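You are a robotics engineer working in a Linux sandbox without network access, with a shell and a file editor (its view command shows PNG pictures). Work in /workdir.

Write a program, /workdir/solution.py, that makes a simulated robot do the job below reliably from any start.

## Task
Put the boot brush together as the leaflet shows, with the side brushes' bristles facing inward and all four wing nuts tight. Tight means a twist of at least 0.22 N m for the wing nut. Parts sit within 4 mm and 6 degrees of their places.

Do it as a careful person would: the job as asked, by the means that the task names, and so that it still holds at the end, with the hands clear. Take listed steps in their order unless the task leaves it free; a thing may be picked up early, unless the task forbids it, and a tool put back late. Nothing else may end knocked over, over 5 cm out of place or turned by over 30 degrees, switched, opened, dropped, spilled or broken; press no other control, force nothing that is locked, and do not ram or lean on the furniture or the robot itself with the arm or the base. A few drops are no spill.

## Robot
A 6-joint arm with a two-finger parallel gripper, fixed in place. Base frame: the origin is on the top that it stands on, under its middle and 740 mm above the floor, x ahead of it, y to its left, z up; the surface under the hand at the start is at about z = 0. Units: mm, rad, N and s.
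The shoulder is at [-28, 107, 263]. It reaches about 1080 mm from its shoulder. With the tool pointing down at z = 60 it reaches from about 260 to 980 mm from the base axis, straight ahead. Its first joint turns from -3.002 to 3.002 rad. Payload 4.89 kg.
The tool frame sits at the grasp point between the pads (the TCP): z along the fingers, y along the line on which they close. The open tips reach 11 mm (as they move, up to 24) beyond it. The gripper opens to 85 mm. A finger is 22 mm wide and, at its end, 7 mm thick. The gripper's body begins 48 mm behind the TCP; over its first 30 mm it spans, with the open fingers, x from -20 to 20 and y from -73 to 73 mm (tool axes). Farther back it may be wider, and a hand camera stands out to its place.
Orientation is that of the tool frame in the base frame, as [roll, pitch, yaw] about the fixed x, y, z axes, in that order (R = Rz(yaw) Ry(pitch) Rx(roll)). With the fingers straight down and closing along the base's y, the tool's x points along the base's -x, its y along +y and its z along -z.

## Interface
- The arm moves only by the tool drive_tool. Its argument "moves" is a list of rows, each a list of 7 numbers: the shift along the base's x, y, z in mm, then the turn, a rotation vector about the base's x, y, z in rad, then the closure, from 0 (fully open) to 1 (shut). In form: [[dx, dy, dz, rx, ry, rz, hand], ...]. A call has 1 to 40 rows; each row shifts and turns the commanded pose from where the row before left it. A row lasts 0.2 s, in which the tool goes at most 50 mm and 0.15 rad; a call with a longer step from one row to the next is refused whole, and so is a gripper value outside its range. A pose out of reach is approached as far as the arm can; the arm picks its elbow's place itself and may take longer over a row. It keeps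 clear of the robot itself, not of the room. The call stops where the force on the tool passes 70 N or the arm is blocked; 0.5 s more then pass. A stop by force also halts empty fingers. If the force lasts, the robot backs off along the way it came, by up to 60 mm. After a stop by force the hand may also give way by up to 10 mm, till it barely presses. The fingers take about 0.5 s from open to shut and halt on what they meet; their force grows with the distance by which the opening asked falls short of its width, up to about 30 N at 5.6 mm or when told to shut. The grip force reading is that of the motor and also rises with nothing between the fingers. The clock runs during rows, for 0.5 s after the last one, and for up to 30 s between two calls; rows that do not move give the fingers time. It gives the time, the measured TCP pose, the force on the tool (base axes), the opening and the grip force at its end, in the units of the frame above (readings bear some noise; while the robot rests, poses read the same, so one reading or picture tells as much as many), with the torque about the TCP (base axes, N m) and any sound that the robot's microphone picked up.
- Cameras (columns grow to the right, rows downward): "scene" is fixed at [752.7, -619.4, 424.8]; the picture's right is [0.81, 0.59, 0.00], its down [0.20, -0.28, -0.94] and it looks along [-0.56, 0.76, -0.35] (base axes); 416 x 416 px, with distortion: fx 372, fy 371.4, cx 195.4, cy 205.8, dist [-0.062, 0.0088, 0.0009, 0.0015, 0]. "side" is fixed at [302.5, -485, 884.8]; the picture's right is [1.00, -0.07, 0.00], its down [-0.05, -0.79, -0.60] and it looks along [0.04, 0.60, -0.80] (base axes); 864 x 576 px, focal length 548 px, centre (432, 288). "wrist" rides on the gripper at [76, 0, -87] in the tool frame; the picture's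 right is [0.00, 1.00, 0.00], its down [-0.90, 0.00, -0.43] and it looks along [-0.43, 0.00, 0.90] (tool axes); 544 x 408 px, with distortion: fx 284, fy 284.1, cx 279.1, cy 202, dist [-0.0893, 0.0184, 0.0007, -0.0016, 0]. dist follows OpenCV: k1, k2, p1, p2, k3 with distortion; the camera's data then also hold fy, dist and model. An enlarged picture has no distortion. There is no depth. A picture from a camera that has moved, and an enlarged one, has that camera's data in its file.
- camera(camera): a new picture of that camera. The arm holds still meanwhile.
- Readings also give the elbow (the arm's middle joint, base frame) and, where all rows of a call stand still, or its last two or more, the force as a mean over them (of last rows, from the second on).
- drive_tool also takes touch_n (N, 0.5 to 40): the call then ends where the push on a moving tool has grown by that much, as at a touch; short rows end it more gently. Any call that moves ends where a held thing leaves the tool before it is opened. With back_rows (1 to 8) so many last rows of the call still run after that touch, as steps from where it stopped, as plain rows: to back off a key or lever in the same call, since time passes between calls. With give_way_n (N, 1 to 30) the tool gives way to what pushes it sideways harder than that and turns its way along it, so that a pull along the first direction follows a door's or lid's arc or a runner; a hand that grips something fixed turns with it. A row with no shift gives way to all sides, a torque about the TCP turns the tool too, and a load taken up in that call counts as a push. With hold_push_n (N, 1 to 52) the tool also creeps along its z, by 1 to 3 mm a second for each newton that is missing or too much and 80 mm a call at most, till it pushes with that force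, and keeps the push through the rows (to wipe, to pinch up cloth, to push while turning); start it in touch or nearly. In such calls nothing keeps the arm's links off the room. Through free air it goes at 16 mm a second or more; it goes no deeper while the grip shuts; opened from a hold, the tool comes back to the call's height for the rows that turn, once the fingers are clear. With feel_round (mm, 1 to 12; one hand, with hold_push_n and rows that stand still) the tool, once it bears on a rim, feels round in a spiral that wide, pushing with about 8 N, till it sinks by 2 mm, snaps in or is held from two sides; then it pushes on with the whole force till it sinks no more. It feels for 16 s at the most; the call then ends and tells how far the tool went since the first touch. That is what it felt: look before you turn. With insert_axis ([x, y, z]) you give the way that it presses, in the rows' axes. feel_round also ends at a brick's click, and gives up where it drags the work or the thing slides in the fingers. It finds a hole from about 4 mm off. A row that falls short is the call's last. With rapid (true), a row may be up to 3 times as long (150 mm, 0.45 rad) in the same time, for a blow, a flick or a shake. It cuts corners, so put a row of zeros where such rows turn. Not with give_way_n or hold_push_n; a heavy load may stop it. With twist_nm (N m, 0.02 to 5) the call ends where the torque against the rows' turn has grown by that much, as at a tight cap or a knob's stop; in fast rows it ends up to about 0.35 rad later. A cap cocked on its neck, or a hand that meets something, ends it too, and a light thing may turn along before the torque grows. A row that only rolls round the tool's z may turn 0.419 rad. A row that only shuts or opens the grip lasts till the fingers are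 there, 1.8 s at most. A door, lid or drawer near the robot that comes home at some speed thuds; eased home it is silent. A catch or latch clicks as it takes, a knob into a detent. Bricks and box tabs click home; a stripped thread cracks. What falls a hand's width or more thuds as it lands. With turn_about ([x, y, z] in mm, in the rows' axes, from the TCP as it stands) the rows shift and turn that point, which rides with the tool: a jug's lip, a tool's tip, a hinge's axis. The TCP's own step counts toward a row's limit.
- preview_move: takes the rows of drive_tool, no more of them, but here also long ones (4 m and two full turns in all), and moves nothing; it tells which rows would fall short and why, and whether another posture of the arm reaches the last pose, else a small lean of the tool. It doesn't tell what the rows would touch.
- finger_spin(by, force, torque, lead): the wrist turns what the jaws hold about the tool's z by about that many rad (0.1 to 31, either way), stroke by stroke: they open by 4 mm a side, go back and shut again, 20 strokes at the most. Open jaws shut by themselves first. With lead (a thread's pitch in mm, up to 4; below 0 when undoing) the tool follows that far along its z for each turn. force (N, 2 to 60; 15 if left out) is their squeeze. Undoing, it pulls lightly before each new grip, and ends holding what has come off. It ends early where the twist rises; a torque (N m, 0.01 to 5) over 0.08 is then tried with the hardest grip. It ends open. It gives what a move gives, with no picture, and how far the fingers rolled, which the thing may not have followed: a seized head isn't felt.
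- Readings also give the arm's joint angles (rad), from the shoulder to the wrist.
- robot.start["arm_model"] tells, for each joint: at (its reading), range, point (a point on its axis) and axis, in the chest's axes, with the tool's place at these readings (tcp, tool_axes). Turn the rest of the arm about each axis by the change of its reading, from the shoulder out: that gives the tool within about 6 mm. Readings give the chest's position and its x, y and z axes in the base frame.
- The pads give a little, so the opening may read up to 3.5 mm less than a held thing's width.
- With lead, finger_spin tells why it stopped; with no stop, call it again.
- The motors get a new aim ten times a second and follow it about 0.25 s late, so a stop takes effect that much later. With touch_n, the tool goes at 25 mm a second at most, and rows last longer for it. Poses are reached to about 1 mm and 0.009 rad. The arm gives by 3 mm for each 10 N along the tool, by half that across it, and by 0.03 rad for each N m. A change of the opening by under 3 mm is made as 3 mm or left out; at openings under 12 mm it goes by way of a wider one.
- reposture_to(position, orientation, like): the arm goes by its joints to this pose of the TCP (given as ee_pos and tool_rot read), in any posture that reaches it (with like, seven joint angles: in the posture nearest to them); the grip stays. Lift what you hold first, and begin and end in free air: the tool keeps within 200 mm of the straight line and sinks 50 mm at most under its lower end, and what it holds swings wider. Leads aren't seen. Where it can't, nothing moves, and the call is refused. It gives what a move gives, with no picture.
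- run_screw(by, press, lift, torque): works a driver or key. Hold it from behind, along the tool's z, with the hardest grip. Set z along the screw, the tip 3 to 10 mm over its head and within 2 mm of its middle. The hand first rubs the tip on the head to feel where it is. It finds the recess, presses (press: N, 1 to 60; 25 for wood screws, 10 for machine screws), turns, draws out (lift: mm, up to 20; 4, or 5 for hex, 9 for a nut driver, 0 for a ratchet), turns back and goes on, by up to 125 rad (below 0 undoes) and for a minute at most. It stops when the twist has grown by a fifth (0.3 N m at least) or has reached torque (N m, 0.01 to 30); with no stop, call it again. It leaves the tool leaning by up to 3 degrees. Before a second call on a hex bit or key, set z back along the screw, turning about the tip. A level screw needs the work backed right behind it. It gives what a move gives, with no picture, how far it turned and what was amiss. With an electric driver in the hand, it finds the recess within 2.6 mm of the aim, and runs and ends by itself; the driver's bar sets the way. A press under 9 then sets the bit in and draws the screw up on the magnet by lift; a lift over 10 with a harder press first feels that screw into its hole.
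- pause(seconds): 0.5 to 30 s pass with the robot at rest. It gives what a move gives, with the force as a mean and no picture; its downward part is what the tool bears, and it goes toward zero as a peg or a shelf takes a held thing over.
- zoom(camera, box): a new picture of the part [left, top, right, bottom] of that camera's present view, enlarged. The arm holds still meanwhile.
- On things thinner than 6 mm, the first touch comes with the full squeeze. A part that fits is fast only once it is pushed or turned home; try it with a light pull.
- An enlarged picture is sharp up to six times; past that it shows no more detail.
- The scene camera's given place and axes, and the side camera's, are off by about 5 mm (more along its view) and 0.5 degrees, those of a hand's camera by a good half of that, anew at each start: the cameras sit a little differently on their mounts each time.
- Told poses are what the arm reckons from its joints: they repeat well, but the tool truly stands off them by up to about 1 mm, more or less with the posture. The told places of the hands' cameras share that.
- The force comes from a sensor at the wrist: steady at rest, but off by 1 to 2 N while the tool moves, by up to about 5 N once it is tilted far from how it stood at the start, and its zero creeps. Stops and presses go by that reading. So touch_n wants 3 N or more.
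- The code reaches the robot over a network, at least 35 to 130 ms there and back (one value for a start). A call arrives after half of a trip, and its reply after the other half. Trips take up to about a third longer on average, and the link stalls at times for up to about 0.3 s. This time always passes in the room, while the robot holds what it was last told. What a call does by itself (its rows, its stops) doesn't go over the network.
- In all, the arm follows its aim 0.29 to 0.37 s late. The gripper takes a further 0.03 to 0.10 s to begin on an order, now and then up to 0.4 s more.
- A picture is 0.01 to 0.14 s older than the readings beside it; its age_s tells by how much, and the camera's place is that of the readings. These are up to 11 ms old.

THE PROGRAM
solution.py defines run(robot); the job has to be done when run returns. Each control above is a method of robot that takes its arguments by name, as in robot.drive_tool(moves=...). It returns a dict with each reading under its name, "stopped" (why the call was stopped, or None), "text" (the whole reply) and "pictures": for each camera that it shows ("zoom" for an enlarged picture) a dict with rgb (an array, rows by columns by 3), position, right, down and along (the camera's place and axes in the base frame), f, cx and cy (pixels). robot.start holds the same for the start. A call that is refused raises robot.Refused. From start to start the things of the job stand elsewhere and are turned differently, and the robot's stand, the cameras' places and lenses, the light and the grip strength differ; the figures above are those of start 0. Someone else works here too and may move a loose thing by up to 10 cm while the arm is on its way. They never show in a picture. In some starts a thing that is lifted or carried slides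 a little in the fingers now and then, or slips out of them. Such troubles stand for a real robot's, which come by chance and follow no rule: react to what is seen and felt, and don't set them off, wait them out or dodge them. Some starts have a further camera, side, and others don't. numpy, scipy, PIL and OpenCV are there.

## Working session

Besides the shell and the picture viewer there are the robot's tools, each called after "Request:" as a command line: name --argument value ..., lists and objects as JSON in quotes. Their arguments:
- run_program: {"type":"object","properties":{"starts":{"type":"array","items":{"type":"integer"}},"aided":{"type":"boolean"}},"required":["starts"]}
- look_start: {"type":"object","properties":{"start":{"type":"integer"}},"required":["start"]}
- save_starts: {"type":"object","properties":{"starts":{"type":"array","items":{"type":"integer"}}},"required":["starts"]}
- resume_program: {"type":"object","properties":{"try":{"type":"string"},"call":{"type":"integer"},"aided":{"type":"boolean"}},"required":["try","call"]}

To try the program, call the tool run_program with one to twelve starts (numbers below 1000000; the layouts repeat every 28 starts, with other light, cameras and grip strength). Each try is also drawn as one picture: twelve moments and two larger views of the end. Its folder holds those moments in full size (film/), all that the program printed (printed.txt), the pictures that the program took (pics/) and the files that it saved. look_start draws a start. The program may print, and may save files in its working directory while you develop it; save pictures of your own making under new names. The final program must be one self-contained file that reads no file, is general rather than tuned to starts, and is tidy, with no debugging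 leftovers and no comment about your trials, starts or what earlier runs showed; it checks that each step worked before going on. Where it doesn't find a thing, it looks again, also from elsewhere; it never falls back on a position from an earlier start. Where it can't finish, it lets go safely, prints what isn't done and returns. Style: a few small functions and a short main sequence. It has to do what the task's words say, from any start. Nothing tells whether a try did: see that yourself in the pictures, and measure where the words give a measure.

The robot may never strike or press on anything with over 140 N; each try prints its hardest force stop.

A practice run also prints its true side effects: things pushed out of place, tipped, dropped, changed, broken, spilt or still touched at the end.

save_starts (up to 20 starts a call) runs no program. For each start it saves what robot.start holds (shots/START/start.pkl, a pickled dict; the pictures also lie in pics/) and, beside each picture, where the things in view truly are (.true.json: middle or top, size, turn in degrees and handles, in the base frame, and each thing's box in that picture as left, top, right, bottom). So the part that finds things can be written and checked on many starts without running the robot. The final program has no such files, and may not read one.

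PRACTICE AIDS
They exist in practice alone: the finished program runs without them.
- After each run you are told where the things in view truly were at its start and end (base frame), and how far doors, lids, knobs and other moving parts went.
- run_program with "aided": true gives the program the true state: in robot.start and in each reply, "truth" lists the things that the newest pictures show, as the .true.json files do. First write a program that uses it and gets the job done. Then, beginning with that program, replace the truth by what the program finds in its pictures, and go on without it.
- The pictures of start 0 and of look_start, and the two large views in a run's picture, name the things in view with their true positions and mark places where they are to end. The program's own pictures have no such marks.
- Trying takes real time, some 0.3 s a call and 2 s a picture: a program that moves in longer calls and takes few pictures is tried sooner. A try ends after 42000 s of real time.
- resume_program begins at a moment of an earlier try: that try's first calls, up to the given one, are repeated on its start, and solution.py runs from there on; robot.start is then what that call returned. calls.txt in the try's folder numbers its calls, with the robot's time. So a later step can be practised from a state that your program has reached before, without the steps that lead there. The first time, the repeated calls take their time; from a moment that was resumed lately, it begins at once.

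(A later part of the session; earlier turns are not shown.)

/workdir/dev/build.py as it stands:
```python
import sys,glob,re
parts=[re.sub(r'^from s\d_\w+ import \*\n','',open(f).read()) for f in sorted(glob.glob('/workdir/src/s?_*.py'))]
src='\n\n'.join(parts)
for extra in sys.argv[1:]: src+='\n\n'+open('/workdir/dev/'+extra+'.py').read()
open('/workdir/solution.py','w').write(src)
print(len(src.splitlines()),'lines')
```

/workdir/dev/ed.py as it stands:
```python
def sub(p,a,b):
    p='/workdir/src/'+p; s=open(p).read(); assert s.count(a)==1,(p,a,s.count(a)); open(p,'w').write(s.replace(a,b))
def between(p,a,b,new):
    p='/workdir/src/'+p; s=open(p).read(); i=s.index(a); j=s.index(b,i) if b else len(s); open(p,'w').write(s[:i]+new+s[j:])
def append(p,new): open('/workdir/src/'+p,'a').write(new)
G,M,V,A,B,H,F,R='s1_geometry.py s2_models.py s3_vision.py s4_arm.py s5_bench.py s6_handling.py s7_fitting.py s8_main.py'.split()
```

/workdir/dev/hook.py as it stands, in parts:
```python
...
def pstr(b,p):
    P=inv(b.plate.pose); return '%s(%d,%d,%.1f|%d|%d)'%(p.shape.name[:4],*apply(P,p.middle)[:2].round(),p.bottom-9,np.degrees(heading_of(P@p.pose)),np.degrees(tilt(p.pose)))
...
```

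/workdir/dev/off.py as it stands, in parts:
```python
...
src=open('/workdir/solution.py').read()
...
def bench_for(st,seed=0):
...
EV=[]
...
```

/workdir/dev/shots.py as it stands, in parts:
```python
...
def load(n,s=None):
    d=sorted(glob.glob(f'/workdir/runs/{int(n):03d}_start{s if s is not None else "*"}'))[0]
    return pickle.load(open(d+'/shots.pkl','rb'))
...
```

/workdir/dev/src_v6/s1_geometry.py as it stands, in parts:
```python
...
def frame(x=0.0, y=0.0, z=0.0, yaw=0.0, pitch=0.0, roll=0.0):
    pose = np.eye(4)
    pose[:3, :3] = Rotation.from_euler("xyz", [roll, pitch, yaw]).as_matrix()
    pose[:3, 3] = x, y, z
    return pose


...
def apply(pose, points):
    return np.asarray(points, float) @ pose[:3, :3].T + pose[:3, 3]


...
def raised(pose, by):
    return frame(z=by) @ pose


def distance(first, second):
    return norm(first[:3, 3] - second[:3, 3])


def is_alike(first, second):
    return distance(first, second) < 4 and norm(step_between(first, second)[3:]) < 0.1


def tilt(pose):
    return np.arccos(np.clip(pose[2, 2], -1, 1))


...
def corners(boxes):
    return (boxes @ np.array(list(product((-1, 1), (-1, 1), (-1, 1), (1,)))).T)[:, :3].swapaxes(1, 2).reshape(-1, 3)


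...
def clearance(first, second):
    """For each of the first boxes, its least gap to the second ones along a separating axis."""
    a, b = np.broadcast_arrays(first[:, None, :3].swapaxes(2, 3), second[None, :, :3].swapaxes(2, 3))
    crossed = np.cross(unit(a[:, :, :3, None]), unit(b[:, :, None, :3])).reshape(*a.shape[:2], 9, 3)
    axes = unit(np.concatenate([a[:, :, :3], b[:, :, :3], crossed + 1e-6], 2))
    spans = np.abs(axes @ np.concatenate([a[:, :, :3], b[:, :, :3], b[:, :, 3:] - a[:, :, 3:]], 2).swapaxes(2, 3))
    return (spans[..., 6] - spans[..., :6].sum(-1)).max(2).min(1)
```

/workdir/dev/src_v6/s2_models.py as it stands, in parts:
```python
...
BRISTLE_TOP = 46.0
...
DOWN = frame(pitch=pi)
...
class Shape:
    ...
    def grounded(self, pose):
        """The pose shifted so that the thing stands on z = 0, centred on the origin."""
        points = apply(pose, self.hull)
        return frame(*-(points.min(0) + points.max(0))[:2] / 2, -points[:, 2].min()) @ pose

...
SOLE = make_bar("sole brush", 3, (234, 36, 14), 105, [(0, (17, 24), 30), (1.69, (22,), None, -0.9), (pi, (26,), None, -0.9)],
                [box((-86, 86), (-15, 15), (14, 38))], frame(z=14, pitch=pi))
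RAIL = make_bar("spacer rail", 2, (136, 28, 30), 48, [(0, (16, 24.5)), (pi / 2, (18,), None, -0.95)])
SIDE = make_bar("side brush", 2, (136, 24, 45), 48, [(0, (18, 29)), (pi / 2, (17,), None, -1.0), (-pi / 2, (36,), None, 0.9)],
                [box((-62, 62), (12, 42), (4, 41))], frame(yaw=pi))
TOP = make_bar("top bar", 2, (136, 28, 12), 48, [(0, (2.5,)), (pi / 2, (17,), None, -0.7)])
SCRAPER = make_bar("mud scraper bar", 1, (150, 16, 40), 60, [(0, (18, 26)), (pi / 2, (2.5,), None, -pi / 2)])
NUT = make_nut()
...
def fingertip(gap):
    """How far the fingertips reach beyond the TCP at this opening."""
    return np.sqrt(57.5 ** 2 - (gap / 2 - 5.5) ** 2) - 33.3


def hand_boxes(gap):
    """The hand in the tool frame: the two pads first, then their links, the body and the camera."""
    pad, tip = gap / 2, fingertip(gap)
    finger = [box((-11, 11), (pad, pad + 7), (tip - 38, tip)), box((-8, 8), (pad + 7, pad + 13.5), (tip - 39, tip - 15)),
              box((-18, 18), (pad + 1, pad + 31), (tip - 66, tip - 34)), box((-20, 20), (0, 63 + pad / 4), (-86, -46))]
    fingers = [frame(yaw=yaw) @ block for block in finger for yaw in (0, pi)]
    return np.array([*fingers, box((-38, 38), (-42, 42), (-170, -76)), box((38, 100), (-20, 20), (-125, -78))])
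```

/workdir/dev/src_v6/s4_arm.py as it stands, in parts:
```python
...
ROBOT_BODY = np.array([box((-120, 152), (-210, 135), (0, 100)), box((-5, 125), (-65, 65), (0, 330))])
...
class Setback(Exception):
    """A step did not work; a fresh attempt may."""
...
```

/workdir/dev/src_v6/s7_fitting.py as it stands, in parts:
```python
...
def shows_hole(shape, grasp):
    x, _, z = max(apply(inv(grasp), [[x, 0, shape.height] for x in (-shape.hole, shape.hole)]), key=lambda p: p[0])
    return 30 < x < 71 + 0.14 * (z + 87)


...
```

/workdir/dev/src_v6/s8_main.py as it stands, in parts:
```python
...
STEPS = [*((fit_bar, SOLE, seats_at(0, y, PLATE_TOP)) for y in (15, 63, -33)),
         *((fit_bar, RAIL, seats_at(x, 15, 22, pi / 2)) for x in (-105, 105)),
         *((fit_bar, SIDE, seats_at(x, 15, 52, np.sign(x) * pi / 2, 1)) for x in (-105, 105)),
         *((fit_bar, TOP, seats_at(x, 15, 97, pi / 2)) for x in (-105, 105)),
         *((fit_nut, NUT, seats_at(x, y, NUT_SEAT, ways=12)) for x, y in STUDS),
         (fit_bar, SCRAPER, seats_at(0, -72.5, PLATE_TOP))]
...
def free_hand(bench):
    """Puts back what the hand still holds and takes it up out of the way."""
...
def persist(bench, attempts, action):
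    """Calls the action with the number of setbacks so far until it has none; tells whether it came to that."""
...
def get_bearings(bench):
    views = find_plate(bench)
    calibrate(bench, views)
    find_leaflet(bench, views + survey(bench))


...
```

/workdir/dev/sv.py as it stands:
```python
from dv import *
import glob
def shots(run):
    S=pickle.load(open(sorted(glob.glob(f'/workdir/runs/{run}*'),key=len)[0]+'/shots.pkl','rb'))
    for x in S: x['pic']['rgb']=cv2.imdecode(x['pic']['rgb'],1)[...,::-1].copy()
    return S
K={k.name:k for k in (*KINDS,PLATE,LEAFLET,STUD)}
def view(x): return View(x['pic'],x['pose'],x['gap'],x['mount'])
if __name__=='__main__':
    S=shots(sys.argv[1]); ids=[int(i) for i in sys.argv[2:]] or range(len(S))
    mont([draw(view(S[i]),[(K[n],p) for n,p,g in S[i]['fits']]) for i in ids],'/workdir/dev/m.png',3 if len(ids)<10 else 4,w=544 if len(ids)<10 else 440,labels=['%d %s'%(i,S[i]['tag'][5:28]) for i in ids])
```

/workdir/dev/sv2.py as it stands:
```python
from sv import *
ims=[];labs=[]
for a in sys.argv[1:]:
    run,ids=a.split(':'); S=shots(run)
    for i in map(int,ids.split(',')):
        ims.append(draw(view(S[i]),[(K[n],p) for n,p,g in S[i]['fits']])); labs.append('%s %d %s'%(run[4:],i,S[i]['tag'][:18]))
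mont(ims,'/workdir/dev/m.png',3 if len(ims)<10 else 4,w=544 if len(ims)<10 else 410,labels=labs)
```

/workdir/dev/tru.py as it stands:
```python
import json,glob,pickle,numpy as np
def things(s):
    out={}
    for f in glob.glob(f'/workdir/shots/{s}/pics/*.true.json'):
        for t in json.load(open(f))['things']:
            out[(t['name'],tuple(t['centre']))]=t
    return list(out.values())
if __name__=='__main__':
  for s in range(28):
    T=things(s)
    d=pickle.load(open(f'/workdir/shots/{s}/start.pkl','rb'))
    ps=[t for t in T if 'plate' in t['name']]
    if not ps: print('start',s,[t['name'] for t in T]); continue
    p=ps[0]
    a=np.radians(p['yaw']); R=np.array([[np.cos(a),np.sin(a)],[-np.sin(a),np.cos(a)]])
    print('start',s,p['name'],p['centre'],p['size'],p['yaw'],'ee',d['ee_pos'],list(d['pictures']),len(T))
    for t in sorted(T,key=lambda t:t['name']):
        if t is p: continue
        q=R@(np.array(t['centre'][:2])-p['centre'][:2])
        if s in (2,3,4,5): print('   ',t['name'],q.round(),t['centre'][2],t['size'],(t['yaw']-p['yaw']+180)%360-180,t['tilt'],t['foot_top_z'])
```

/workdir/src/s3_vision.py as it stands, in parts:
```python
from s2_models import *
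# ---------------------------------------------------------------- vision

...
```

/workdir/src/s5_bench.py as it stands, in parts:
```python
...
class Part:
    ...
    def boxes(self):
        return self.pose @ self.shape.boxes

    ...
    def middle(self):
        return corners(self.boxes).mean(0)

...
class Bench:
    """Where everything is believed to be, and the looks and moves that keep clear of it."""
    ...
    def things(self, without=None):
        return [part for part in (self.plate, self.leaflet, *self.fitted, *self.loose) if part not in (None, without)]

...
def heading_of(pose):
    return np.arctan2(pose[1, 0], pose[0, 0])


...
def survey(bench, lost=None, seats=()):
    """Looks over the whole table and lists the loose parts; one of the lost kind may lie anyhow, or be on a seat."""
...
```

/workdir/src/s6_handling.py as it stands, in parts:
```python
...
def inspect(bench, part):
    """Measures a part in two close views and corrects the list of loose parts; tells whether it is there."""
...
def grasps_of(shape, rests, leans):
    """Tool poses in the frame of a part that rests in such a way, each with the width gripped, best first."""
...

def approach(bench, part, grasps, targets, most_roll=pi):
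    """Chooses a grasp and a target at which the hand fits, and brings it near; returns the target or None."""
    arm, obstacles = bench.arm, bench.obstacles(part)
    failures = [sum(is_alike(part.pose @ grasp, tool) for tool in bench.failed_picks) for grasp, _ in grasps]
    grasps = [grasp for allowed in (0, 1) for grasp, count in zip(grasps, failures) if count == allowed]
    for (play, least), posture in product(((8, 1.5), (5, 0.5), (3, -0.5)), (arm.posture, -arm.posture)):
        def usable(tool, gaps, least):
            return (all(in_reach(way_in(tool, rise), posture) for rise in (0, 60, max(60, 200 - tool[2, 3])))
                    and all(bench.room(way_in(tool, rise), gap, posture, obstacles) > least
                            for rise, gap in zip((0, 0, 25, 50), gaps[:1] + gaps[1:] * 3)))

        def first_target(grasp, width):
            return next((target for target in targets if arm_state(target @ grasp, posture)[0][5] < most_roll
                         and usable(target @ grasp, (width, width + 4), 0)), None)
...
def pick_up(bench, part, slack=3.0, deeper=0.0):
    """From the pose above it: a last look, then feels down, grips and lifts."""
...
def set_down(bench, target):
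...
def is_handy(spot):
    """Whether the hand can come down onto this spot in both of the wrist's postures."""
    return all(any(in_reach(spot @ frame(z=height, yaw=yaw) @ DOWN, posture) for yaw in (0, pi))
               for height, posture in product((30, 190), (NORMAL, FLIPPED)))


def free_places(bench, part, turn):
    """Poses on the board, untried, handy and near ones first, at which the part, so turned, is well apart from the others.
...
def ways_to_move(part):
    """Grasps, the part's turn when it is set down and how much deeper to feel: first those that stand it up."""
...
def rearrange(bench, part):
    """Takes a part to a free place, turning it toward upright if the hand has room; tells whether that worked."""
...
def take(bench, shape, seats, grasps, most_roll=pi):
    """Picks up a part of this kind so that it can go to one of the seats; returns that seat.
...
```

```bash
cd /workdir/dev; python3 sv2.py 032_start266:69,70,71,96,121,196; python3 - <<'E'
import pickle,sys
sys.path.insert(0,'/workdir/src')
from s8_main import *
for n in (47,72,97):
    d=pickle.load(open('/workdir/runs/032_start266/survey%d.pkl'%n,'rb')); P=inv(d['plate'])
    print([(a[:4],*(P@p)[:3,3].round(1).tolist(),round(np.degrees(heading_of(P@p)))) for a,p in d['loose'] if (P@p)[0,3]>100])
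E
```

```text
[('side', 273.8, 46.0, -0.3, -91), ('mud ', 270.1, -90.0, -0.4, 0), ('spac', 237.1, 15.3, -0.3, -95), ('top ', 349.9, 30.0, -0.4, 90)]
[('side', 273.9, 46.3, -0.3, -91), ('mud ', 270.1, -89.9, -0.3, 0), ('spac', 237.2, 15.3, -0.4, -95), ('top ', 350.0, 30.2, -0.4, 90)]
[('side', 274.2, 46.5, 0.0, -91), ('mud ', 270.1, -90.0, -0.4, 0), ('spac', 237.0, 15.3, -0.2, 85), ('top ', 349.9, 30.0, -0.2, 90)]
```

View /workdir/dev/m.png

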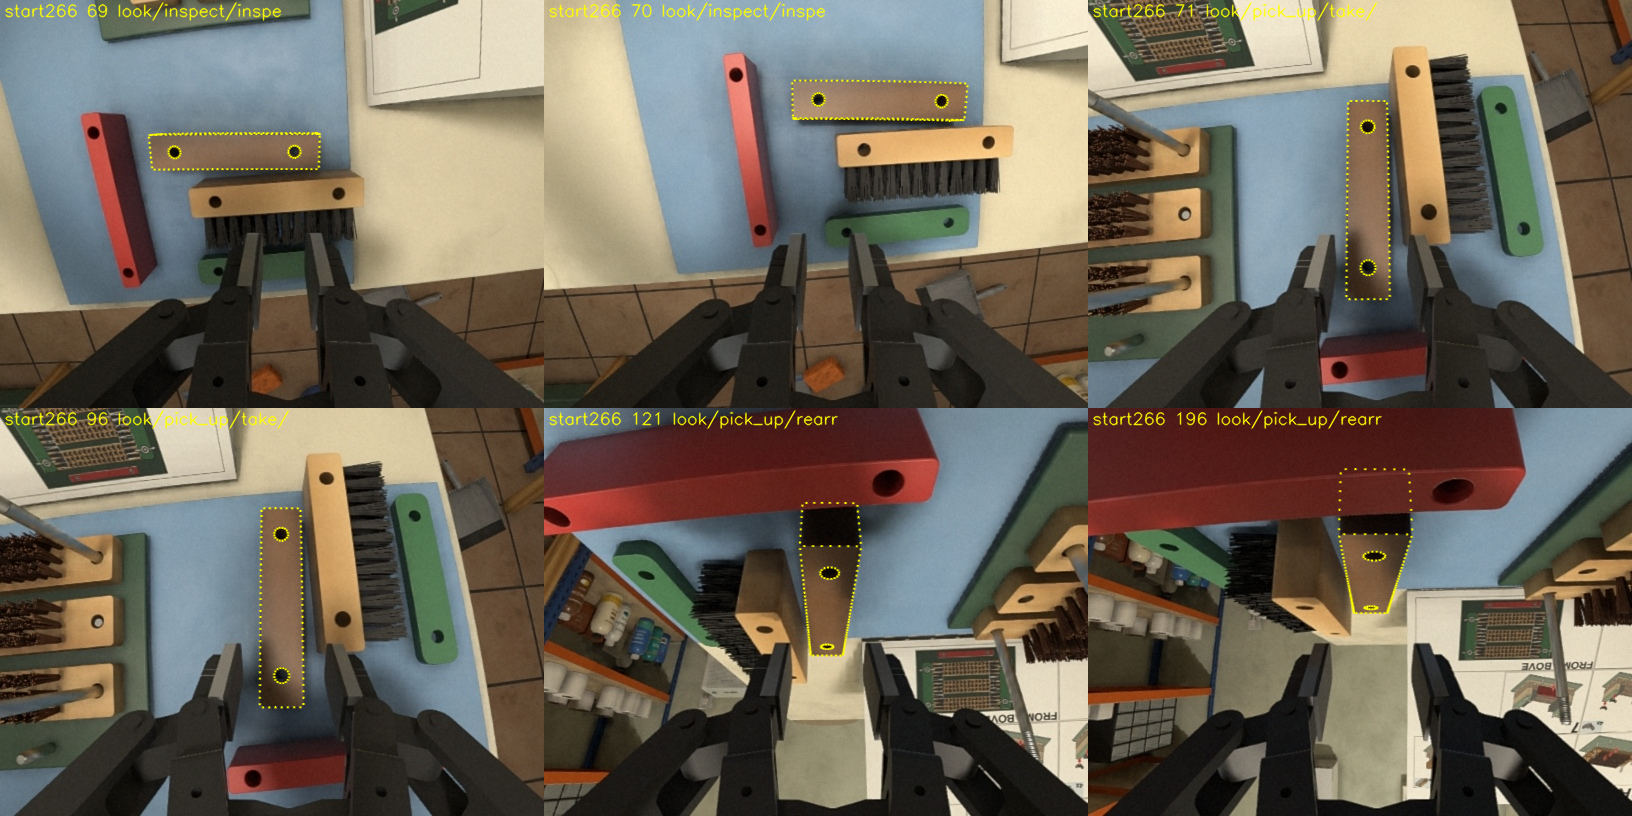

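```bash
cd /workdir/dev; cat > d27.py <<'E'
from sv import *
np.set_printoptions(suppress=True,precision=1,linewidth=200)
S=shots('032_start266')
for i,n,pos,gap in ((71,47,[505.1,4.4,63.7],34),(96,72,[504.7,6.3,63.6],38.8),(121,97,[505.9,5.3,64.0],34),(146,122,[505.1,7.4,63.4],38.8),(171,147,[505.4,5.8,62.9],38),(196,172,[505.9,6.6,62.6],38)):
    d=pickle.load(open('/workdir/runs/032_start266/survey%d.pkl'%n,'rb')); P=inv(d['plate'])
    T=S[i]['pose'].copy(); T[:3,3]=pos
    parts={a:Part(K[a],p) for a,p in d['loose'] if (P@p)[0,3]>100}
    c=apply(inv(T),corners(parts['side brush'].boxes[:1])); c=c[np.argmin(norm(c,axis=1))]
    print(i,'lean %.2f'%tilt(T@DOWN),'corner x %.1f y-pad %.1f z-tip %.1f'%(c[0],abs(c[1])-gap/2,c[2]-fingertip(gap)),*[(a[:4],clearance(T@hand_boxes(gap),parts[a].boxes)[:8]) for a in ('side brush',)],'mud %.1f rail %.1f'%tuple(clearance(T@hand_boxes(gap),parts[a].boxes).min() for a in('mud scraper bar','spacer rail')))
E
python3 d27.py; cat ../src/s1_geometry.py | sed -n 1,140p
```

```text
71 lean 0.60 corner x 6.7 y-pad 8.6 z-tip -6.4 ('side', array([ 1.1, 42. ,  8.6, 50.3, 27.6, 46.8, 62.6, 62.6])) mud 26.3 rail 2.1
96 lean 0.60 corner x 6.2 y-pad 8.1 z-tip -6.4 ('side', array([ 0.6, 46.3,  8.6, 54.5, 27.6, 50.9, 62.1, 62.1])) mud 26.9 rail 4.5
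121 lean 0.60 corner x -6.0 y-pad 9.0 z-tip -6.7 ('side', array([42.4,  1.5, 50.7,  8.3, 46.9, 27.3, 62.3, 62.3])) mud 27.6 rail 2.3
146 lean 0.60 corner x 6.3 y-pad 9.1 z-tip -6.6 ('side', array([ 1.6, 47.3,  8.4, 55.6, 27.4, 52. , 61.9, 61.9])) mud 27.5 rail 3.9
171 lean 0.60 corner x -7.3 y-pad 8.2 z-tip -6.3 ('side', array([45.6,  0.7, 53.9,  8.7, 50.3, 27.7, 62.3, 62.3])) mud 26.8 rail 4.9
196 lean 0.90 corner x -2.0 y-pad 8.5 z-tip -5.8 ('side', array([45.8,  1. , 54.1,  9.2, 49.7, 28.2, 62.8, 62.8])) mud 21.1 rail 4.5
"""Assembles the boot brush.

The hand camera finds every part by matching a model of its edges. Poses are 4 x 4 matrices in the base
frame; lengths are in mm, angles in rad. The plate's frame has x along its long side, y away from the
scraper pins and z = 0 at its underside.
"""
from functools import cache
from itertools import islice, product
from types import SimpleNamespace

import cv2
import numpy as np
from numpy import pi
from numpy.linalg import inv, norm
from scipy.spatial.transform import Rotation


# ---------------------------------------------------------------- geometry

def frame(x=0.0, y=0.0, z=0.0, yaw=0.0, pitch=0.0, roll=0.0):
    pose = np.eye(4)
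    pose[:3, :3] = Rotation.from_euler("xyz", [roll, pitch, yaw]).as_matrix()
    pose[:3, 3] = x, y, z
    return pose


def nudge(change):
    """The pose for a shift and a rotation vector, or one for each row of them."""
    change = np.array(change, float)
    pose = np.tile(np.eye(4), (*change.shape[:-1], 1, 1))
    pose[..., :3, 3], pose[..., :3, :3] = change[..., :3], Rotation.from_rotvec(change[..., 3:]).as_matrix()
    return pose


def apply(pose, points):
    return np.asarray(points, float) @ pose[:3, :3].T + pose[:3, 3]


def unit(vectors):
    return vectors / np.maximum(norm(vectors, axis=-1, keepdims=True), 1e-9)


def step_between(start, end):
    """Shift and rotation vector, in base axes, that lead from one pose to another."""
    turn = Rotation.from_matrix(end[:3, :3] @ start[:3, :3].T).as_rotvec()
    return np.r_[end[:3, 3] - start[:3, 3], turn]


def stepped(pose, step):
    moved = nudge(step) @ pose
    moved[:3, 3] = pose[:3, 3] + step[:3]
    return moved


def raised(pose, by):
    return frame(z=by) @ pose


def distance(first, second):
    return norm(first[:3, 3] - second[:3, 3])


def is_alike(first, second):
    return distance(first, second) < 4 and norm(step_between(first, second)[3:]) < 0.1


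def tilt(pose):
    return np.arccos(np.clip(pose[2, 2], -1, 1))


def box(x, y, z):
    """A box between these bounds, as the matrix that maps the cube from -1 to 1 onto it."""
    bounds = np.array([x, y, z], float)
    return frame(*bounds.mean(1)) @ np.diag([*np.ptp(bounds, axis=1) / 2, 1])


def corners(boxes):
    return (boxes @ np.array(list(product((-1, 1), (-1, 1), (-1, 1), (1,)))).T)[:, :3].swapaxes(1, 2).reshape(-1, 3)


def faces(block):
    planes = np.c_[np.vstack([np.eye(3), -np.eye(3)]), -np.ones(6)] @ inv(block)
    return planes / norm(planes[:, :3], axis=1, keepdims=True)


def clearance(first, second):
    """For each of the first boxes, its least gap to the second ones along a separating axis."""
    a, b = np.broadcast_arrays(first[:, None, :3].swapaxes(2, 3), second[None, :, :3].swapaxes(2, 3))
    crossed = np.cross(unit(a[:, :, :3, None]), unit(b[:, :, None, :3])).reshape(*a.shape[:2], 9, 3)
    axes = unit(np.concatenate([a[:, :, :3], b[:, :, :3], crossed + 1e-6], 2))
    spans = np.abs(axes @ np.concatenate([a[:, :, :3], b[:, :, :3], b[:, :, 3:] - a[:, :, 3:]], 2).swapaxes(2, 3))
    return (spans[..., 6] - spans[..., :6].sum(-1)).max(2).min(1)
```

```bash
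cd /workdir/dev; python3 - <<'E'
from ed import *
sub(M,'(tip - 39, tip - 15))','(tip - 39, tip - 6))')
sub(H,'''    """Chooses a grasp and a target at which the hand fits, and brings it near; returns the target or None."""
    arm, obstacles = bench.arm, bench.obstacles(part)
    failures = [sum(is_alike(part.pose @ grasp, tool) for tool in bench.failed_picks) for grasp, _ in grasps]
    grasps = [grasp for allowed in (0, 1) for grasp, count in zip(grasps, failures) if count == allowed]
''','''    """Chooses a grasp and a target at which the hand fits, and brings it near; returns the target or None."""
    arm, obstacles, grasps = bench.arm, bench.obstacles(part), worth_trying(bench, part, grasps)
''')
sub(H,'''def approach(bench''','''def worth_trying(bench, part, grasps):
    """Untried grasps, then those that failed once; each failure close by calls for more room beside the other loose parts."""
    neighbours = np.concatenate([ROBOT_BODY, *(other.boxes for other in bench.loose if other is not part)])
    by_failures = [[], []]
    for grasp, width in grasps:
        tool = part.pose @ grasp
        close_by = [failed for failed in bench.failed_picks if distance(tool, failed) < 25]
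        failures = sum(is_alike(tool, failed) for failed in close_by)
        if failures < 2 and clearance(tool @ hand_boxes(width + 6), neighbours).min() > 4 * len(close_by):
            by_failures[failures].append((grasp, width))
    return by_failures[0] + by_failures[1]


def approach(bench''')
E
cd ..; python3 dev/build.py; cd dev; cat fuzz.py; (timeout 560 python3 off.py $(seq 0 13) > o1.txt & timeout 560 python3 off.py $(seq 14 27) > o2.txt; wait); cat o1.txt o2.txt | sed 's/wing([^;]*l0\.[0-9]>wing([^;]*|0)//g; s/; ;*/; /g' | cut -c1-260
```

```text
1425 lines
from off import *
def one(seed):
    rng=np.random.default_rng(seed); st=seed%28; b=bench_for(st,seed); k=rng.integers(14); EV.clear()
    def nearest(shape,seat): return min((p for p in b.loose if p.shape is shape),key=lambda p:(p.rest is not shape.rests[0],distance(p.pose,b.plate.pose@seat)))
    for _,shape,seats in STEPS[:k]:
        p=nearest(shape,seats[0]); p.pose=b.plate.pose@seats[0]; b.loose.remove(p); b.fitted.append(p)
    _,shape,seats=STEPS[k]; p=nearest(shape,seats[0]); old=p.pose; others=np.concatenate([o.boxes for o in b.things(p)]+[ROBOT_BODY]); best=None
    for _ in range(300):
        a,r=rng.random()*7,rng.uniform(25,100); c=frame(*apply(old,[0,0,0])); p.pose=frame(r*np.cos(a),r*np.sin(a))@c@frame(yaw=rng.normal()*.08)@inv(c)@old
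        x,y,_=apply(inv(b.board),p.middle); gap=clearance(p.boxes,others).min()
        if 3<gap<25 and p.bottom>5 and abs(x)<370 and -180<y<100: break
    else: return None
    was=pstr(b,p); keep=[o for o in b.loose if o.shape is shape and o is not p]
    for o in keep: o.shape=__import__('copy').copy(o.shape)
    try:
        take(b,shape,seats,HUB_GRASPS,-2.38) if shape is NUT else take(b,shape,seats,[g for g in grasps_of(shape,shape.rests[:1],(0,.2,.4,.6)) if shows_hole(shape,g[0])]); ok=True
    except Setback: ok=False
    if not ok or any('PUSH' in e for e in EV): print(seed,'OK' if ok else 'FAIL',was,'gap %.0f'%gap,'; '.join(e for e in EV if 'PUSH' in e or not ok)[:100],flush=True)
    return ok
if __name__=='__main__':
    t=time.time(); R=[]
    for seed in range(int(sys.argv[1]),int(sys.argv[2])):
        R.append(one(seed))
        if time.time()-t>420: break
    print('ok',R.count(True),'fail',R.count(False),'last',seed)
0 5s flips 1 
1 6s flips 1 ; wing(-336,-217|-100|89) l0.0>wing(-311,-167|-145|89); 
2 4s flips 2 
3 5s flips 1 
4 6s flips 2 ;  wing(-342,129|16|89) l0.3>wing(-312,72|-28|89); 
5 21s flips 3 sole(0,-148|0|0) l0.5>sole(0,30|89|0);  ; wing(-296,-227|-89|89) l0.0>wing(-312,-108|-134|89);  wing(-394,-66|91|89) l0.3>wing(-320,-34|1|89); 
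6 6s flips 1 sole(0,-148|0|0) lean 0.6; shift [  0. -24.   0.];  ; 
7 9s flips 1 wing(-173,-76|-134|89) l0.0>wing(-200,-56|-179|89); wing(-200,-52|-179|89) l0.0>wing(-251,-1|136|89);  ; 
8 6s flips 1 ;  ; 
9 5s flips 1 
10 5s flips 1 ; 
11 5s flips 1 ; 
12 6s flips 1 wing(-170,-87|62|89) l0.0>wing(-212,-40|62|89);  ; 
13 4s flips 1 sole(0,-148|0|0) lean 0.6; 
14 6s flips 2 sole(0,-147|0|0) lean 0.6; sole(-245,-162|0|0) lean 0.6;  wing(-395,-83|97|89) l0.3>wing(-332,-90|51|89); 
15 5s flips 1 ; 
16 6s flips 1 ;  
17 8s flips 6 side(272,30|90|0) lean 0.4;  wing(-287,-60|-6|89) l0.0>wing(-268,-35|-52|89);  wing(-329,-217|-146|89) l0.9>wing(-268,-48|-101|89);  
18 4s flips 1 sole(0,-148|0|0) lean 0.6; 
19 4s flips 1 
20 6s flips 1 ; 
21 5s flips 1 
22 9s flips 3 sole(0,-147|0|0) lean 0.6; sole(-245,-162|0|0) lean 0.6;  ; wing(-395,-162|74|89) l0.3>wing(-328,-88|29|89); wing(-324,-94|29|89) l0.0>wing(-315,22|-16|89); 
23 6s flips 1 ; 
24 6s flips 1 sole(0,-147|0|0) lean 0.6; sole(-245,-162|0|0) lean 0.6;  wing(-341,-205|171|89) l0.3>wing(-308,-90|-54|89);  
25 4s flips 2 sole(0,-147|0|0) lean 0.6; sole(-245,-162|0|0) lean 0.6;  
26 5s flips 1 ; 
27 6s flips 1 ;  
```

```bash
cd /workdir/dev; cat > t5.py <<'E'
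from off import *
import off,pickle
G=lambda shape:[g for g in grasps_of(shape,shape.rests[:1],(0,.2,.4,.6)) if shows_hole(shape,g[0])]
d=pickle.load(open('/workdir/runs/032_start266/survey47.pkl','rb'))
pu=off.pick_up
for fat in (0,3,6):
    b=bench_for(14); b.loose=[Part(K[a],p) for a,p in d['loose']]; b.fitted=[Part(K[a],p) for a,p in d['fitted']]; EV.clear()
    def pick(b,part,*a):
        tool=part.pose@part.grasp
        if clearance(tool@hand_boxes(b.arm.gap),np.concatenate([o.boxes for o in b.loose if o is not part])).min()<fat: b.failed_picks.append(tool); raise Setback('met')
        pu(b,part,*a)
    off.pick_up=pick
    for k in range(7):
        try: take(b,RAIL,STEPS[4][2],G(RAIL)); print('fat',fat,'ok after',k,EV); break
        except Setback as e: EV.append(str(e))
    else: print('fat',fat,'FAIL',EV)
off.pick_up=pu
for st in (0,6,14):
  for k in (0,2,3,5,7,13):
    _,shape,seats=STEPS[k]
    for r in shape.rests[1:]:
        b=bench_for(st); EV.clear()
        def nearest(shape,seat): return min((p for p in b.loose if p.shape is shape),key=lambda p:distance(p.pose,b.plate.pose@seat))
        for _,sh,se in STEPS[:k]:
            p=nearest(sh,se[0]); p.pose=b.plate.pose@se[0]; b.loose.remove(p); b.fitted.append(p)
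        p=nearest(shape,seats[0]); p.pose=frame(*p.middle[:2],p.bottom,heading_of(p.pose))@r.pose
        for o in b.loose:
            if o.shape is shape and o is not p: o.shape=__import__('copy').copy(o.shape)
        try: take(b,shape,seats,G(shape)); ok='ok'
        except Setback: ok='FAIL'
        print(st,k,shape.name,'%.1f'%tilt(r.pose),ok,len(EV),end=' | ',flush=True)
  print()
E
(timeout 560 python3 t5.py > o1.txt & timeout 560 python3 fuzz.py 0 400 > o2.txt; wait); cat o1.txt; grep -v " OK " o2.txt; grep -c " OK " o2.txt
```

```text
fat 0 ok after 0 ['spac(238,15|-95|0) l0.7>spac(40,-155|180|0)']
fat 3 ok after 2 ['met', 'met', 'side(288,45|-91|0) l0.3>side(-17,30|-89|0)']
fat 6 ok after 3 ['met', 'met', 'met', 'side(288,45|-91|0) l0.6>side(-17,30|-89|0)']
0 0 sole brush 1.7 ok 2 | 0 0 sole brush 3.1 FAIL 6 | 0 2 sole brush 1.7 ok 1 | 0 2 sole brush 3.1 FAIL 12 | 0 3 spacer rail 1.6 ok 2 | 0 5 side brush 1.6 FAIL 12 | 0 5 side brush 1.6 FAIL 12 | 0 7 top bar 1.6 ok 1 | 0 13 mud scraper bar 1.6 ok 1 | 
6 0 sole brush 1.7 FAIL 12 | 6 0 sole brush 3.1 FAIL 12 | 6 2 sole brush 1.7 FAIL 13 | 6 2 sole brush 3.1 FAIL 13 | 6 3 spacer rail 1.6 ok 2 | 6 5 side brush 1.6 FAIL 12 | 6 5 side brush 1.6 FAIL 12 | 6 7 top bar 1.6 ok 1 | 6 13 mud scraper bar 1.6 ok 1 | 117 FAIL sole(-166,-144|-6|0) gap 11 PUSH sole(-166,-144|-6|0)>sole(-136,-147|-6|0); PUSH sole(-136,-147|-6|0)>sole(-166,-144|-6|0); PUSH
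ok 350 fail 1 last 399
4
```

```bash
cd /workdir/dev; cat > t6.py <<'E'
from off import *
import off,copy
G=lambda shape:[g for g in grasps_of(shape,shape.rests[:1],(0,.2,.4,.6)) if shows_hole(shape,g[0])]
def setup(st,k,ri):
    _,shape,seats=STEPS[k]; r=shape.rests[ri]; b=bench_for(st); EV.clear()
    def nearest(shape,seat): return min((p for p in b.loose if p.shape is shape),key=lambda p:distance(p.pose,b.plate.pose@seat))
    for _,sh,se in STEPS[:k]:
        p=nearest(sh,se[0]); p.pose=b.plate.pose@se[0]; b.loose.remove(p); b.fitted.append(p)
    p=nearest(shape,seats[0]); p.pose=frame(*p.middle[:2],p.bottom,heading_of(p.pose))@r.pose
    for o in b.loose:
        if o.shape is shape and o is not p: o.shape=copy.copy(o.shape)
    return b,p,shape,seats
if __name__=='__main__':
  if sys.argv[1]=='old': exec(src[src.index('def hand_boxes'):src.index('# ---------------------------------------------------------------- vision')].replace('tip - 6))','tip - 15))'),vars(off))
  for a in sys.argv[2:]:
    st,k,ri=map(int,a.split(',')); b,p,shape,seats=setup(st,k,ri); t=time.time()
    grasps,turn,_=next(ways_to_move(p)); fp=free_places(b,p,turn)
    try: take(b,shape,seats,G(shape)); ok='ok'
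    except Setback: ok='FAIL'
    print(a,ok,len(EV),'%.0fs'%(time.time()-t),'places',len(fp),EV[:3],flush=True)
E
C="0,5,1 0,5,2 0,6,1 0,6,2 6,5,1 6,6,2 0,0,2 6,0,1"; (timeout 560 python3 t6.py old $C > o1.txt & timeout 560 python3 t6.py new $C > o2.txt; wait); cat o1.txt; echo; cat o2.txt; cd ..; grep -hE "SURVEY" runs/02[1-9]*/log.txt runs/032*/log.txt | grep -v "shots 6 " | grep -oE "(sole|spac|side|top |mud )\([^)]*\)" | awk -F'|' '{t=$3; sub(/\)/,"",t); if (t+0>30) print}' | tr '\n' ' '
```

```text
0,5,1 FAIL 12 45s places 0 ['side(-272,30|-89|89) l0.3>side(80,-178|180|89)', 'side(80,-155|180|89) l0.3>side(80,-178|180|89)', 'side(80,-155|180|89) l0.3>side(80,-178|180|89)']
0,5,2 FAIL 12 43s places 0 ['side(-272,30|-89|89) l0.3>side(80,-132|180|89)', 'side(80,-155|180|89) l0.3>side(80,-132|180|89)', 'side(80,-155|180|89) l0.3>side(80,-132|180|89)']
0,6,1 FAIL 12 46s places 0 ['side(272,30|90|89) l0.3>side(80,-178|180|89)', 'side(80,-155|180|89) l0.3>side(80,-178|180|89)', 'side(80,-155|180|89) l0.3>side(80,-178|180|89)']
0,6,2 FAIL 12 46s places 0 ['side(272,30|90|89) l0.3>side(80,-132|180|89)', 'side(80,-155|180|89) l0.3>side(80,-132|180|89)', 'side(80,-155|180|89) l0.3>side(80,-132|180|89)']
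6,5,1 FAIL 12 46s places 0 ['side(-272,30|-90|89) l0.3>side(80,-133|0|89)', 'side(80,-155|0|89) l0.3>side(80,-133|0|89)', 'side(80,-155|0|89) l0.3>side(80,-133|0|89)']
6,6,2 ok 1 1s places 2 ['side(259,125|83|89) l0.0>side(266,10|89|0)']
0,0,2 FAIL 6 111s places 0 ['PUSH sole(0,-148|0|180)>sole(30,-148|0|180)', 'PUSH sole(30,-148|0|180)>sole(60,-148|0|180)', 'PUSH sole(60,-148|0|180)>sole(30,-148|0|180)']
6,0,1 FAIL 12 52s places 2 ['sole(0,-146|0|96) l0.6>sole(40,-134|0|96)', 'sole(40,-150|0|96) l0.3>sole(40,-134|0|96)', 'sole(40,-150|0|96) l0.3>sole(40,-134|0|96)']

0,5,1 FAIL 12 42s places 0 ['side(-272,30|-89|89) l0.3>side(80,-178|180|89)', 'side(80,-155|180|89) l0.3>side(80,-178|180|89)', 'side(80,-155|180|89) l0.3>side(80,-178|180|89)']
0,5,2 FAIL 12 41s places 0 ['side(-272,30|-89|89) l0.3>side(80,-132|180|89)', 'side(80,-155|180|89) l0.3>side(80,-132|180|89)', 'side(80,-155|180|89) l0.3>side(80,-132|180|89)']
0,6,1 FAIL 12 42s places 0 ['side(272,30|90|89) l0.3>side(80,-178|180|89)', 'side(80,-155|180|89) l0.3>side(80,-178|180|89)', 'side(80,-155|180|89) l0.3>side(80,-178|180|89)']
0,6,2 FAIL 12 46s places 0 ['side(272,30|90|89) l0.3>side(80,-132|180|89)', 'side(80,-155|180|89) l0.3>side(80,-132|180|89)', 'side(80,-155|180|89) l0.3>side(80,-132|180|89)']
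6,5,1 FAIL 12 47s places 0 ['side(-272,30|-90|89) l0.3>side(80,-133|0|89)', 'side(80,-155|0|89) l0.3>side(80,-133|0|89)', 'side(80,-155|0|89) l0.3>side(80,-133|0|89)']
6,6,2 ok 1 1s places 2 ['side(259,125|83|89) l0.0>side(266,10|89|0)']
0,0,2 FAIL 6 113s places 0 ['PUSH sole(0,-148|0|180)>sole(30,-148|0|180)', 'PUSH sole(30,-148|0|180)>sole(60,-148|0|180)', 'PUSH sole(60,-148|0|180)>sole(30,-148|0|180)']
6,0,1 FAIL 12 53s places 2 ['sole(0,-146|0|96) l0.6>sole(40,-134|0|96)', 'sole(40,-150|0|96) l0.3>sole(40,-134|0|96)', 'sole(40,-150|0|96) l0.3>sole(40,-134|0|96)']
spac(-203,28,-1.4|68|87) sole(-8,58,9.4|-178|72) sole(-2,-38,7.8|179|97) sole(-10,-38,4.9|179|97) sole(8,30,45.5|-90|82) sole(62,-117,1.7|-169|108) sole(-31,30,45.8|-89|83) sole(31,29,46.5|90|87) sole(28,30,45.5|90|97) sole(9,30,45.7|-89|82) 
```

```bash
cd /workdir/dev; python3 - <<'E'
from ed import *
between(H,'def free_places','def wing_tip_grasps','''def free_places(bench, part, turn):
    """Poses on the board, untried, handy and near ones first, at which the part, so turned, is well apart from the others.

    Failing that, an upright bar may lie across the sole brushes, and the scraper across a top bar, where the hand can lie
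    level. Narrow places on the board come last.
    """
    others, pose = np.concatenate([other.boxes for other in bench.things(part)]), raised(part.shape.grounded(turn), 2)
    spots = sorted((bench.board @ frame(x, y) for x in range(-320, 321, 40) for y in (-155, -100, -45, 10, 60)),
                   key=lambda spot: (any(distance(spot, place) < 70 for place in part.places_tried),
                                     not is_handy(spot), distance(spot, part.pose)))
    poses = np.array([spot @ frame(yaw=yaw * pi / 4) @ pose for spot in spots for yaw in range(8)])
    gaps = np.array([clearance(pose @ part.shape.boxes, others).min() for pose in poses])
    perches = [bar.pose @ frame(z=TOP.height) for bar in bench.fitted if bar.shape is TOP and part.shape is SCRAPER]
    if part.shape is not NUT and len(bench.fitted) > 1 and tilt(turn) < 0.1:
        perches.append(bench.plate.pose @ frame(0, 30, BRISTLE_TOP))
    return [*poses[gaps > 45], *(perch @ frame(yaw=yaw) @ pose for perch in perches for yaw in (pi / 2, -pi / 2)),
            *poses[(gaps > 25) & (gaps <= 45)], *poses[(gaps > 12) & (gaps <= 25)]]


''')
E
cd ..; python3 dev/build.py; cd dev; (timeout 560 python3 t6.py new 0,5,1 0,5,2 0,6,1 0,6,2 6,5,1 6,6,2 0,0,2 6,0,1 6,0,2 6,2,1 6,2,2 > o1.txt & timeout 560 python3 t6.py new 14,5,1 14,5,2 14,6,1 14,6,2 5,5,1 5,6,2 13,5,1 13,6,1 14,1,1 5,1,1 13,2,1 0,2,2 14,7,1 14,13,1 5,13,1 > o2.txt; wait); cat o1.txt o2.txt | cut -c1-200
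```

```text
1427 lines
0,5,1 ok 1 1s places 69 ['side(-272,30|-89|89) l0.0>side(-239,61|135|0)']
0,5,2 ok 1 1s places 70 ['side(-272,30|-89|89) l0.0>side(-266,60|-90|0)']
0,6,1 ok 1 1s places 110 ['side(272,30|90|89) l0.0>side(239,61|-135|0)']
0,6,2 ok 1 1s places 110 ['side(272,30|90|89) l0.0>side(306,60|90|0)']
6,5,1 ok 1 1s places 85 ['side(-272,30|-90|89) l0.0>side(-239,9|45|0)']
6,6,2 ok 1 1s places 108 ['side(259,125|83|89) l0.0>side(266,10|89|0)']
0,0,2 ok 2 2s places 3 ['sole(0,-148|0|180) l0.4>sole(40,-139|0|96)', 'sole(40,-163|0|96) l0.4>sole(40,-143|0|0)']
6,0,1 ok 1 1s places 16 ['sole(0,-146|0|96) l0.4>sole(280,-88|0|0)']
6,0,2 ok 2 2s places 17 ['sole(0,-148|0|180) l0.4>sole(280,-84|0|96)', 'sole(280,-97|0|96) l0.0>sole(280,-88|0|0)']
6,2,1 ok 3 1s places 34 ['shift [  0. -28.   0.]', 'sole(240,-241|22|96) l0.0>sole(169,-164|-135|0)', 'shift [20.  0.  0.]']
6,2,2 ok 4 2s places 24 ['shift [  0. -24.   0.]', 'sole(241,-243|22|180) l0.0>sole(171,-166|-135|96)', 'shift [12.  0.  0.]']
14,5,1 ok 1 1s places 67 ['side(-282,53|-78|89) l0.0>side(-239,59|45|0)']
14,5,2 ok 1 1s places 66 ['side(-282,53|-78|89) l0.0>side(-306,60|-90|0)']
14,6,1 ok 1 1s places 88 ['side(287,47|-91|89) l0.0>side(-239,59|45|0)']
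14,6,2 ok 1 2s places 86 ['side(287,47|-91|89) l0.0>side(-258,78|-135|0)']
5,5,1 ok 1 1s places 96 ['side(-272,30|-90|89) l0.0>side(-239,9|45|0)']
5,6,2 ok 1 1s places 118 ['side(272,30|89|89) l0.0>side(306,60|89|0)']
13,5,1 ok 1 1s places 66 ['side(-259,37|81|89) l0.0>side(-239,59|45|0)']
13,6,1 ok 1 1s places 91 ['side(272,30|89|89) l0.0>side(239,61|-135|0)']
14,1,1 ok 1 1s places 16 ['sole(245,-159|0|96) l0.0>sole(240,-167|180|0)']
5,1,1 ok 1 1s places 22 ['sole(-245,-160|0|96) l0.4>sole(-320,-143|0|0)']
13,2,1 ok 1 1s places 34 ['sole(276,-199|152|96) l0.0>sole(280,-167|180|0)']
0,2,2 ok 2 2s places 34 ['sole(302,-220|-44|180) l0.0>sole(320,-171|180|96)', 'sole(320,-147|180|96) l0.0>sole(320,-167|180|0)']
14,7,1 ok 1 1s places 143 ['top (-350,30|-89|89) l0.0>top (-320,15|0|0)']
14,13,1 ok 1 30s places 326 ['mud (269,-90|0|89) l0.4>mud (105,15|179|0)']
5,13,1 ok 2 275s places 326 ['mud (270,-90|0|89) l0.0>mud (280,-25|0|89)', 'mud (280,-45|0|89) l0.4>mud (105,15|179|0)']
```

```bash
cd /workdir/dev; cat > e19.py <<'E'
def experiment(robot):
    b=Bench(robot); get_bearings(b)
    odd=b.plate.pose[1,3]<0
    for shape,roll in ((SIDE,1.05),(SIDE,-1.05),(TOP,1.0) if odd else (SOLE,1.1)):
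        def test(s):
            part=max((p for p in b.loose if p.shape is shape),key=lambda p:roll*apply(inv(b.board),p.middle)[0])
            inspect(b,part)
            target=approach(b,part,grasps_of(shape,shape.rests[:1],(0,))[:14],free_places(b,part,frame(roll=roll))[:80])
            if target is None: print('cannot tip',shape.name,roll); return
            pick_up(b,part); set_down(b,target); free_hand(b); survey(b,shape)
            part=min((p for p in b.loose if p.shape is shape),key=lambda p:distance(p.pose,target)); out=[]
            for _ in range(4):
                ok=inspect(b,part); out.append(pstr(b,part)+('' if ok else '?')+' r%d'%[r is part.rest for r in shape.rests].index(True))
                if not ok or part.rest is shape.rests[0] or not rearrange(b,part): break
            print(roll,*out)
        persist(b,1,test); free_hand(b)
E
cd ..; python3 dev/build.py hook e19
```

```text
1520 lines
```

Request:
run_program --starts '[196,214]'

```text
start 196: the program ran to its end; ended at 370 s after 227 calls; force stops 0; side effects: none; picture: runs/033_start196/film.png
truly, at the start (base frame, mm): mud scraper bar middle [456.0, -25.0, 29.0], turned -45.0 degrees; sole brush middle [224.0, 125.0, 28.0], turned -45.0 degrees; sole brush middle [41.0, 288.0, 28.0], turned -45.0 degrees; sole brush middle [387.0, -139.0, 26.0], turned -90.0 degrees; spacer rail middle [216.0, 385.0, 24.0], turned -45.0 degrees; side brush middle [159.0, 442.0, 32.0], turned -45.0 degrees; top bar middle [160.0, 529.0, 15.0], turned -46.0 degrees; spacer rail middle [484.0, 117.0, 24.0], turned -45.0 degrees; side brush middle [541.0, 60.0, 32.0], turned 135.0 degrees; top bar middle [610.0, -28.0, 15.0], turned -44.0 degrees; wing nut middle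 [14.0, 417.0, 19.0], turned 45.0 degrees; wing nut middle [53.0, 378.0, 19.0], turned 45.0 degrees; wing nut middle [92.0, 339.0, 19.0], turned 45.0 degrees; wing nut middle [131.0, 301.0, 19.0], turned 45.0 degrees
truly, at the end (base frame, mm): mud scraper bar middle [456.0, -25.0, 29.0], turned -45.0 degrees; sole brush middle [224.0, 125.0, 28.0], turned -45.0 degrees; sole brush middle [41.0, 288.0, 28.0], turned -45.0 degrees; sole brush middle [387.0, -139.0, 26.0], turned -90.0 degrees; spacer rail middle [216.0, 385.0, 24.0], turned -45.0 degrees; side brush middle [461.0, 91.0, 62.0], turned -40.0 degrees; top bar middle [160.0, 529.0, 15.0], turned -46.0 degrees; spacer rail middle [484.0, 117.0, 24.0], turned -45.0 degrees; side brush middle [569.0, 58.0, 36.0], turned 33.0 degrees; top bar middle [610.0, -28.0, 15.0], turned -44.0 degrees; wing nut middle [14.0, 417.0, 19.0], turned 45.0 degrees; wing nut middle [53.0, 378.0, 19.0], turned 45.0 degrees; wing nut middle [92.0, 339.0, 19.0], turned 45.0 degrees; wing nut middle [131.0, 301.0, 19.0], turned 45.0 degrees; boot brush plate middle [329.0, 230.0, 67.0], turned -45.0 degrees; boot brush leaflet middle [508.0, 380.0, 133.0], turned -44.0 degrees
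1.05 side(-271,31,0.5|-90|0) r0
CRASH ValueError('min() iterable argument is empty')
real 827 s, cpu 382 s, sim 370 s, 76 pictures

start 214: the program ran to its end; ended at 144 s after 79 calls; force stops 0; side effects: none; picture: runs/033_start214/film.png
truly, at the start (base frame, mm): mud scraper bar middle [116.0, -296.0, 20.0], turned 110.0 degrees; sole brush middle [247.0, -70.0, 28.0], turned -90.0 degrees; sole brush middle [233.0, 175.0, 28.0], turned -90.0 degrees; sole brush middle [252.0, -322.0, 28.0], turned -90.0 degrees; spacer rail middle [425.0, 120.0, 24.0], turned -90.0 degrees; side brush middle [425.0, 200.0, 32.0], turned -90.0 degrees; top bar middle [462.0, 268.0, 15.0], turned -102.0 degrees; spacer rail middle [425.0, -260.0, 24.0], turned -90.0 degrees; side brush middle [425.0, -340.0, 32.0], turned 90.0 degrees; top bar middle [425.0, -420.0, 15.0], turned -90.0 degrees; wing nut middle [321.0, 262.0, 18.0], turned -2.0 degrees; wing nut middle [305.0, 230.0, 19.0], turned 0.0 degrees; wing nut middle [305.0, 175.0, 19.0], turned 0.0 degrees; wing nut middle [305.0, 120.0, 19.0], turned 0.0 degrees; boot brush leaflet middle [627.0, -73.0, 133.0], turned -89.0 degrees; folded green t-shirt middle [877.0, 193.0, 36.0], turned 91.0 degrees
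truly, at the end (base frame, mm): mud scraper bar middle [116.0, -296.0, 20.0], turned 110.0 degrees; sole brush middle [247.0, -70.0, 28.0], turned -90.0 degrees; sole brush middle [233.0, 175.0, 28.0], turned -90.0 degrees; sole brush middle [252.0, -322.0, 28.0], turned -90.0 degrees; spacer rail middle [425.0, 120.0, 24.0], turned -90.0 degrees; side brush middle [425.0, 200.0, 32.0], turned -90.0 degrees; top bar middle [462.0, 268.0, 15.0], turned -102.0 degrees; spacer rail middle [425.0, -260.0, 24.0], turned -90.0 degrees; side brush middle [425.0, -340.0, 32.0], turned 90.0 degrees; top bar middle [425.0, -420.0, 15.0], turned -90.0 degrees; wing nut middle [321.0, 262.0, 18.0], turned -2.0 degrees; wing nut middle [305.0, 230.0, 19.0], turned 0.0 degrees; wing nut middle [305.0, 175.0, 19.0], turned 0.0 degrees; wing nut middle [305.0, 120.0, 19.0], turned 0.0 degrees; boot brush leaflet middle [627.0, -73.0, 133.0], turned -89.0 degrees; boot brush plate middle [395.0, -70.0, 67.0], turned -90.0 degrees
cannot tip side brush 1.05
cannot tip side brush -1.05
cannot tip top bar 1.0
real 277 s, cpu 123 s, sim 144 s, 30 pictures
```

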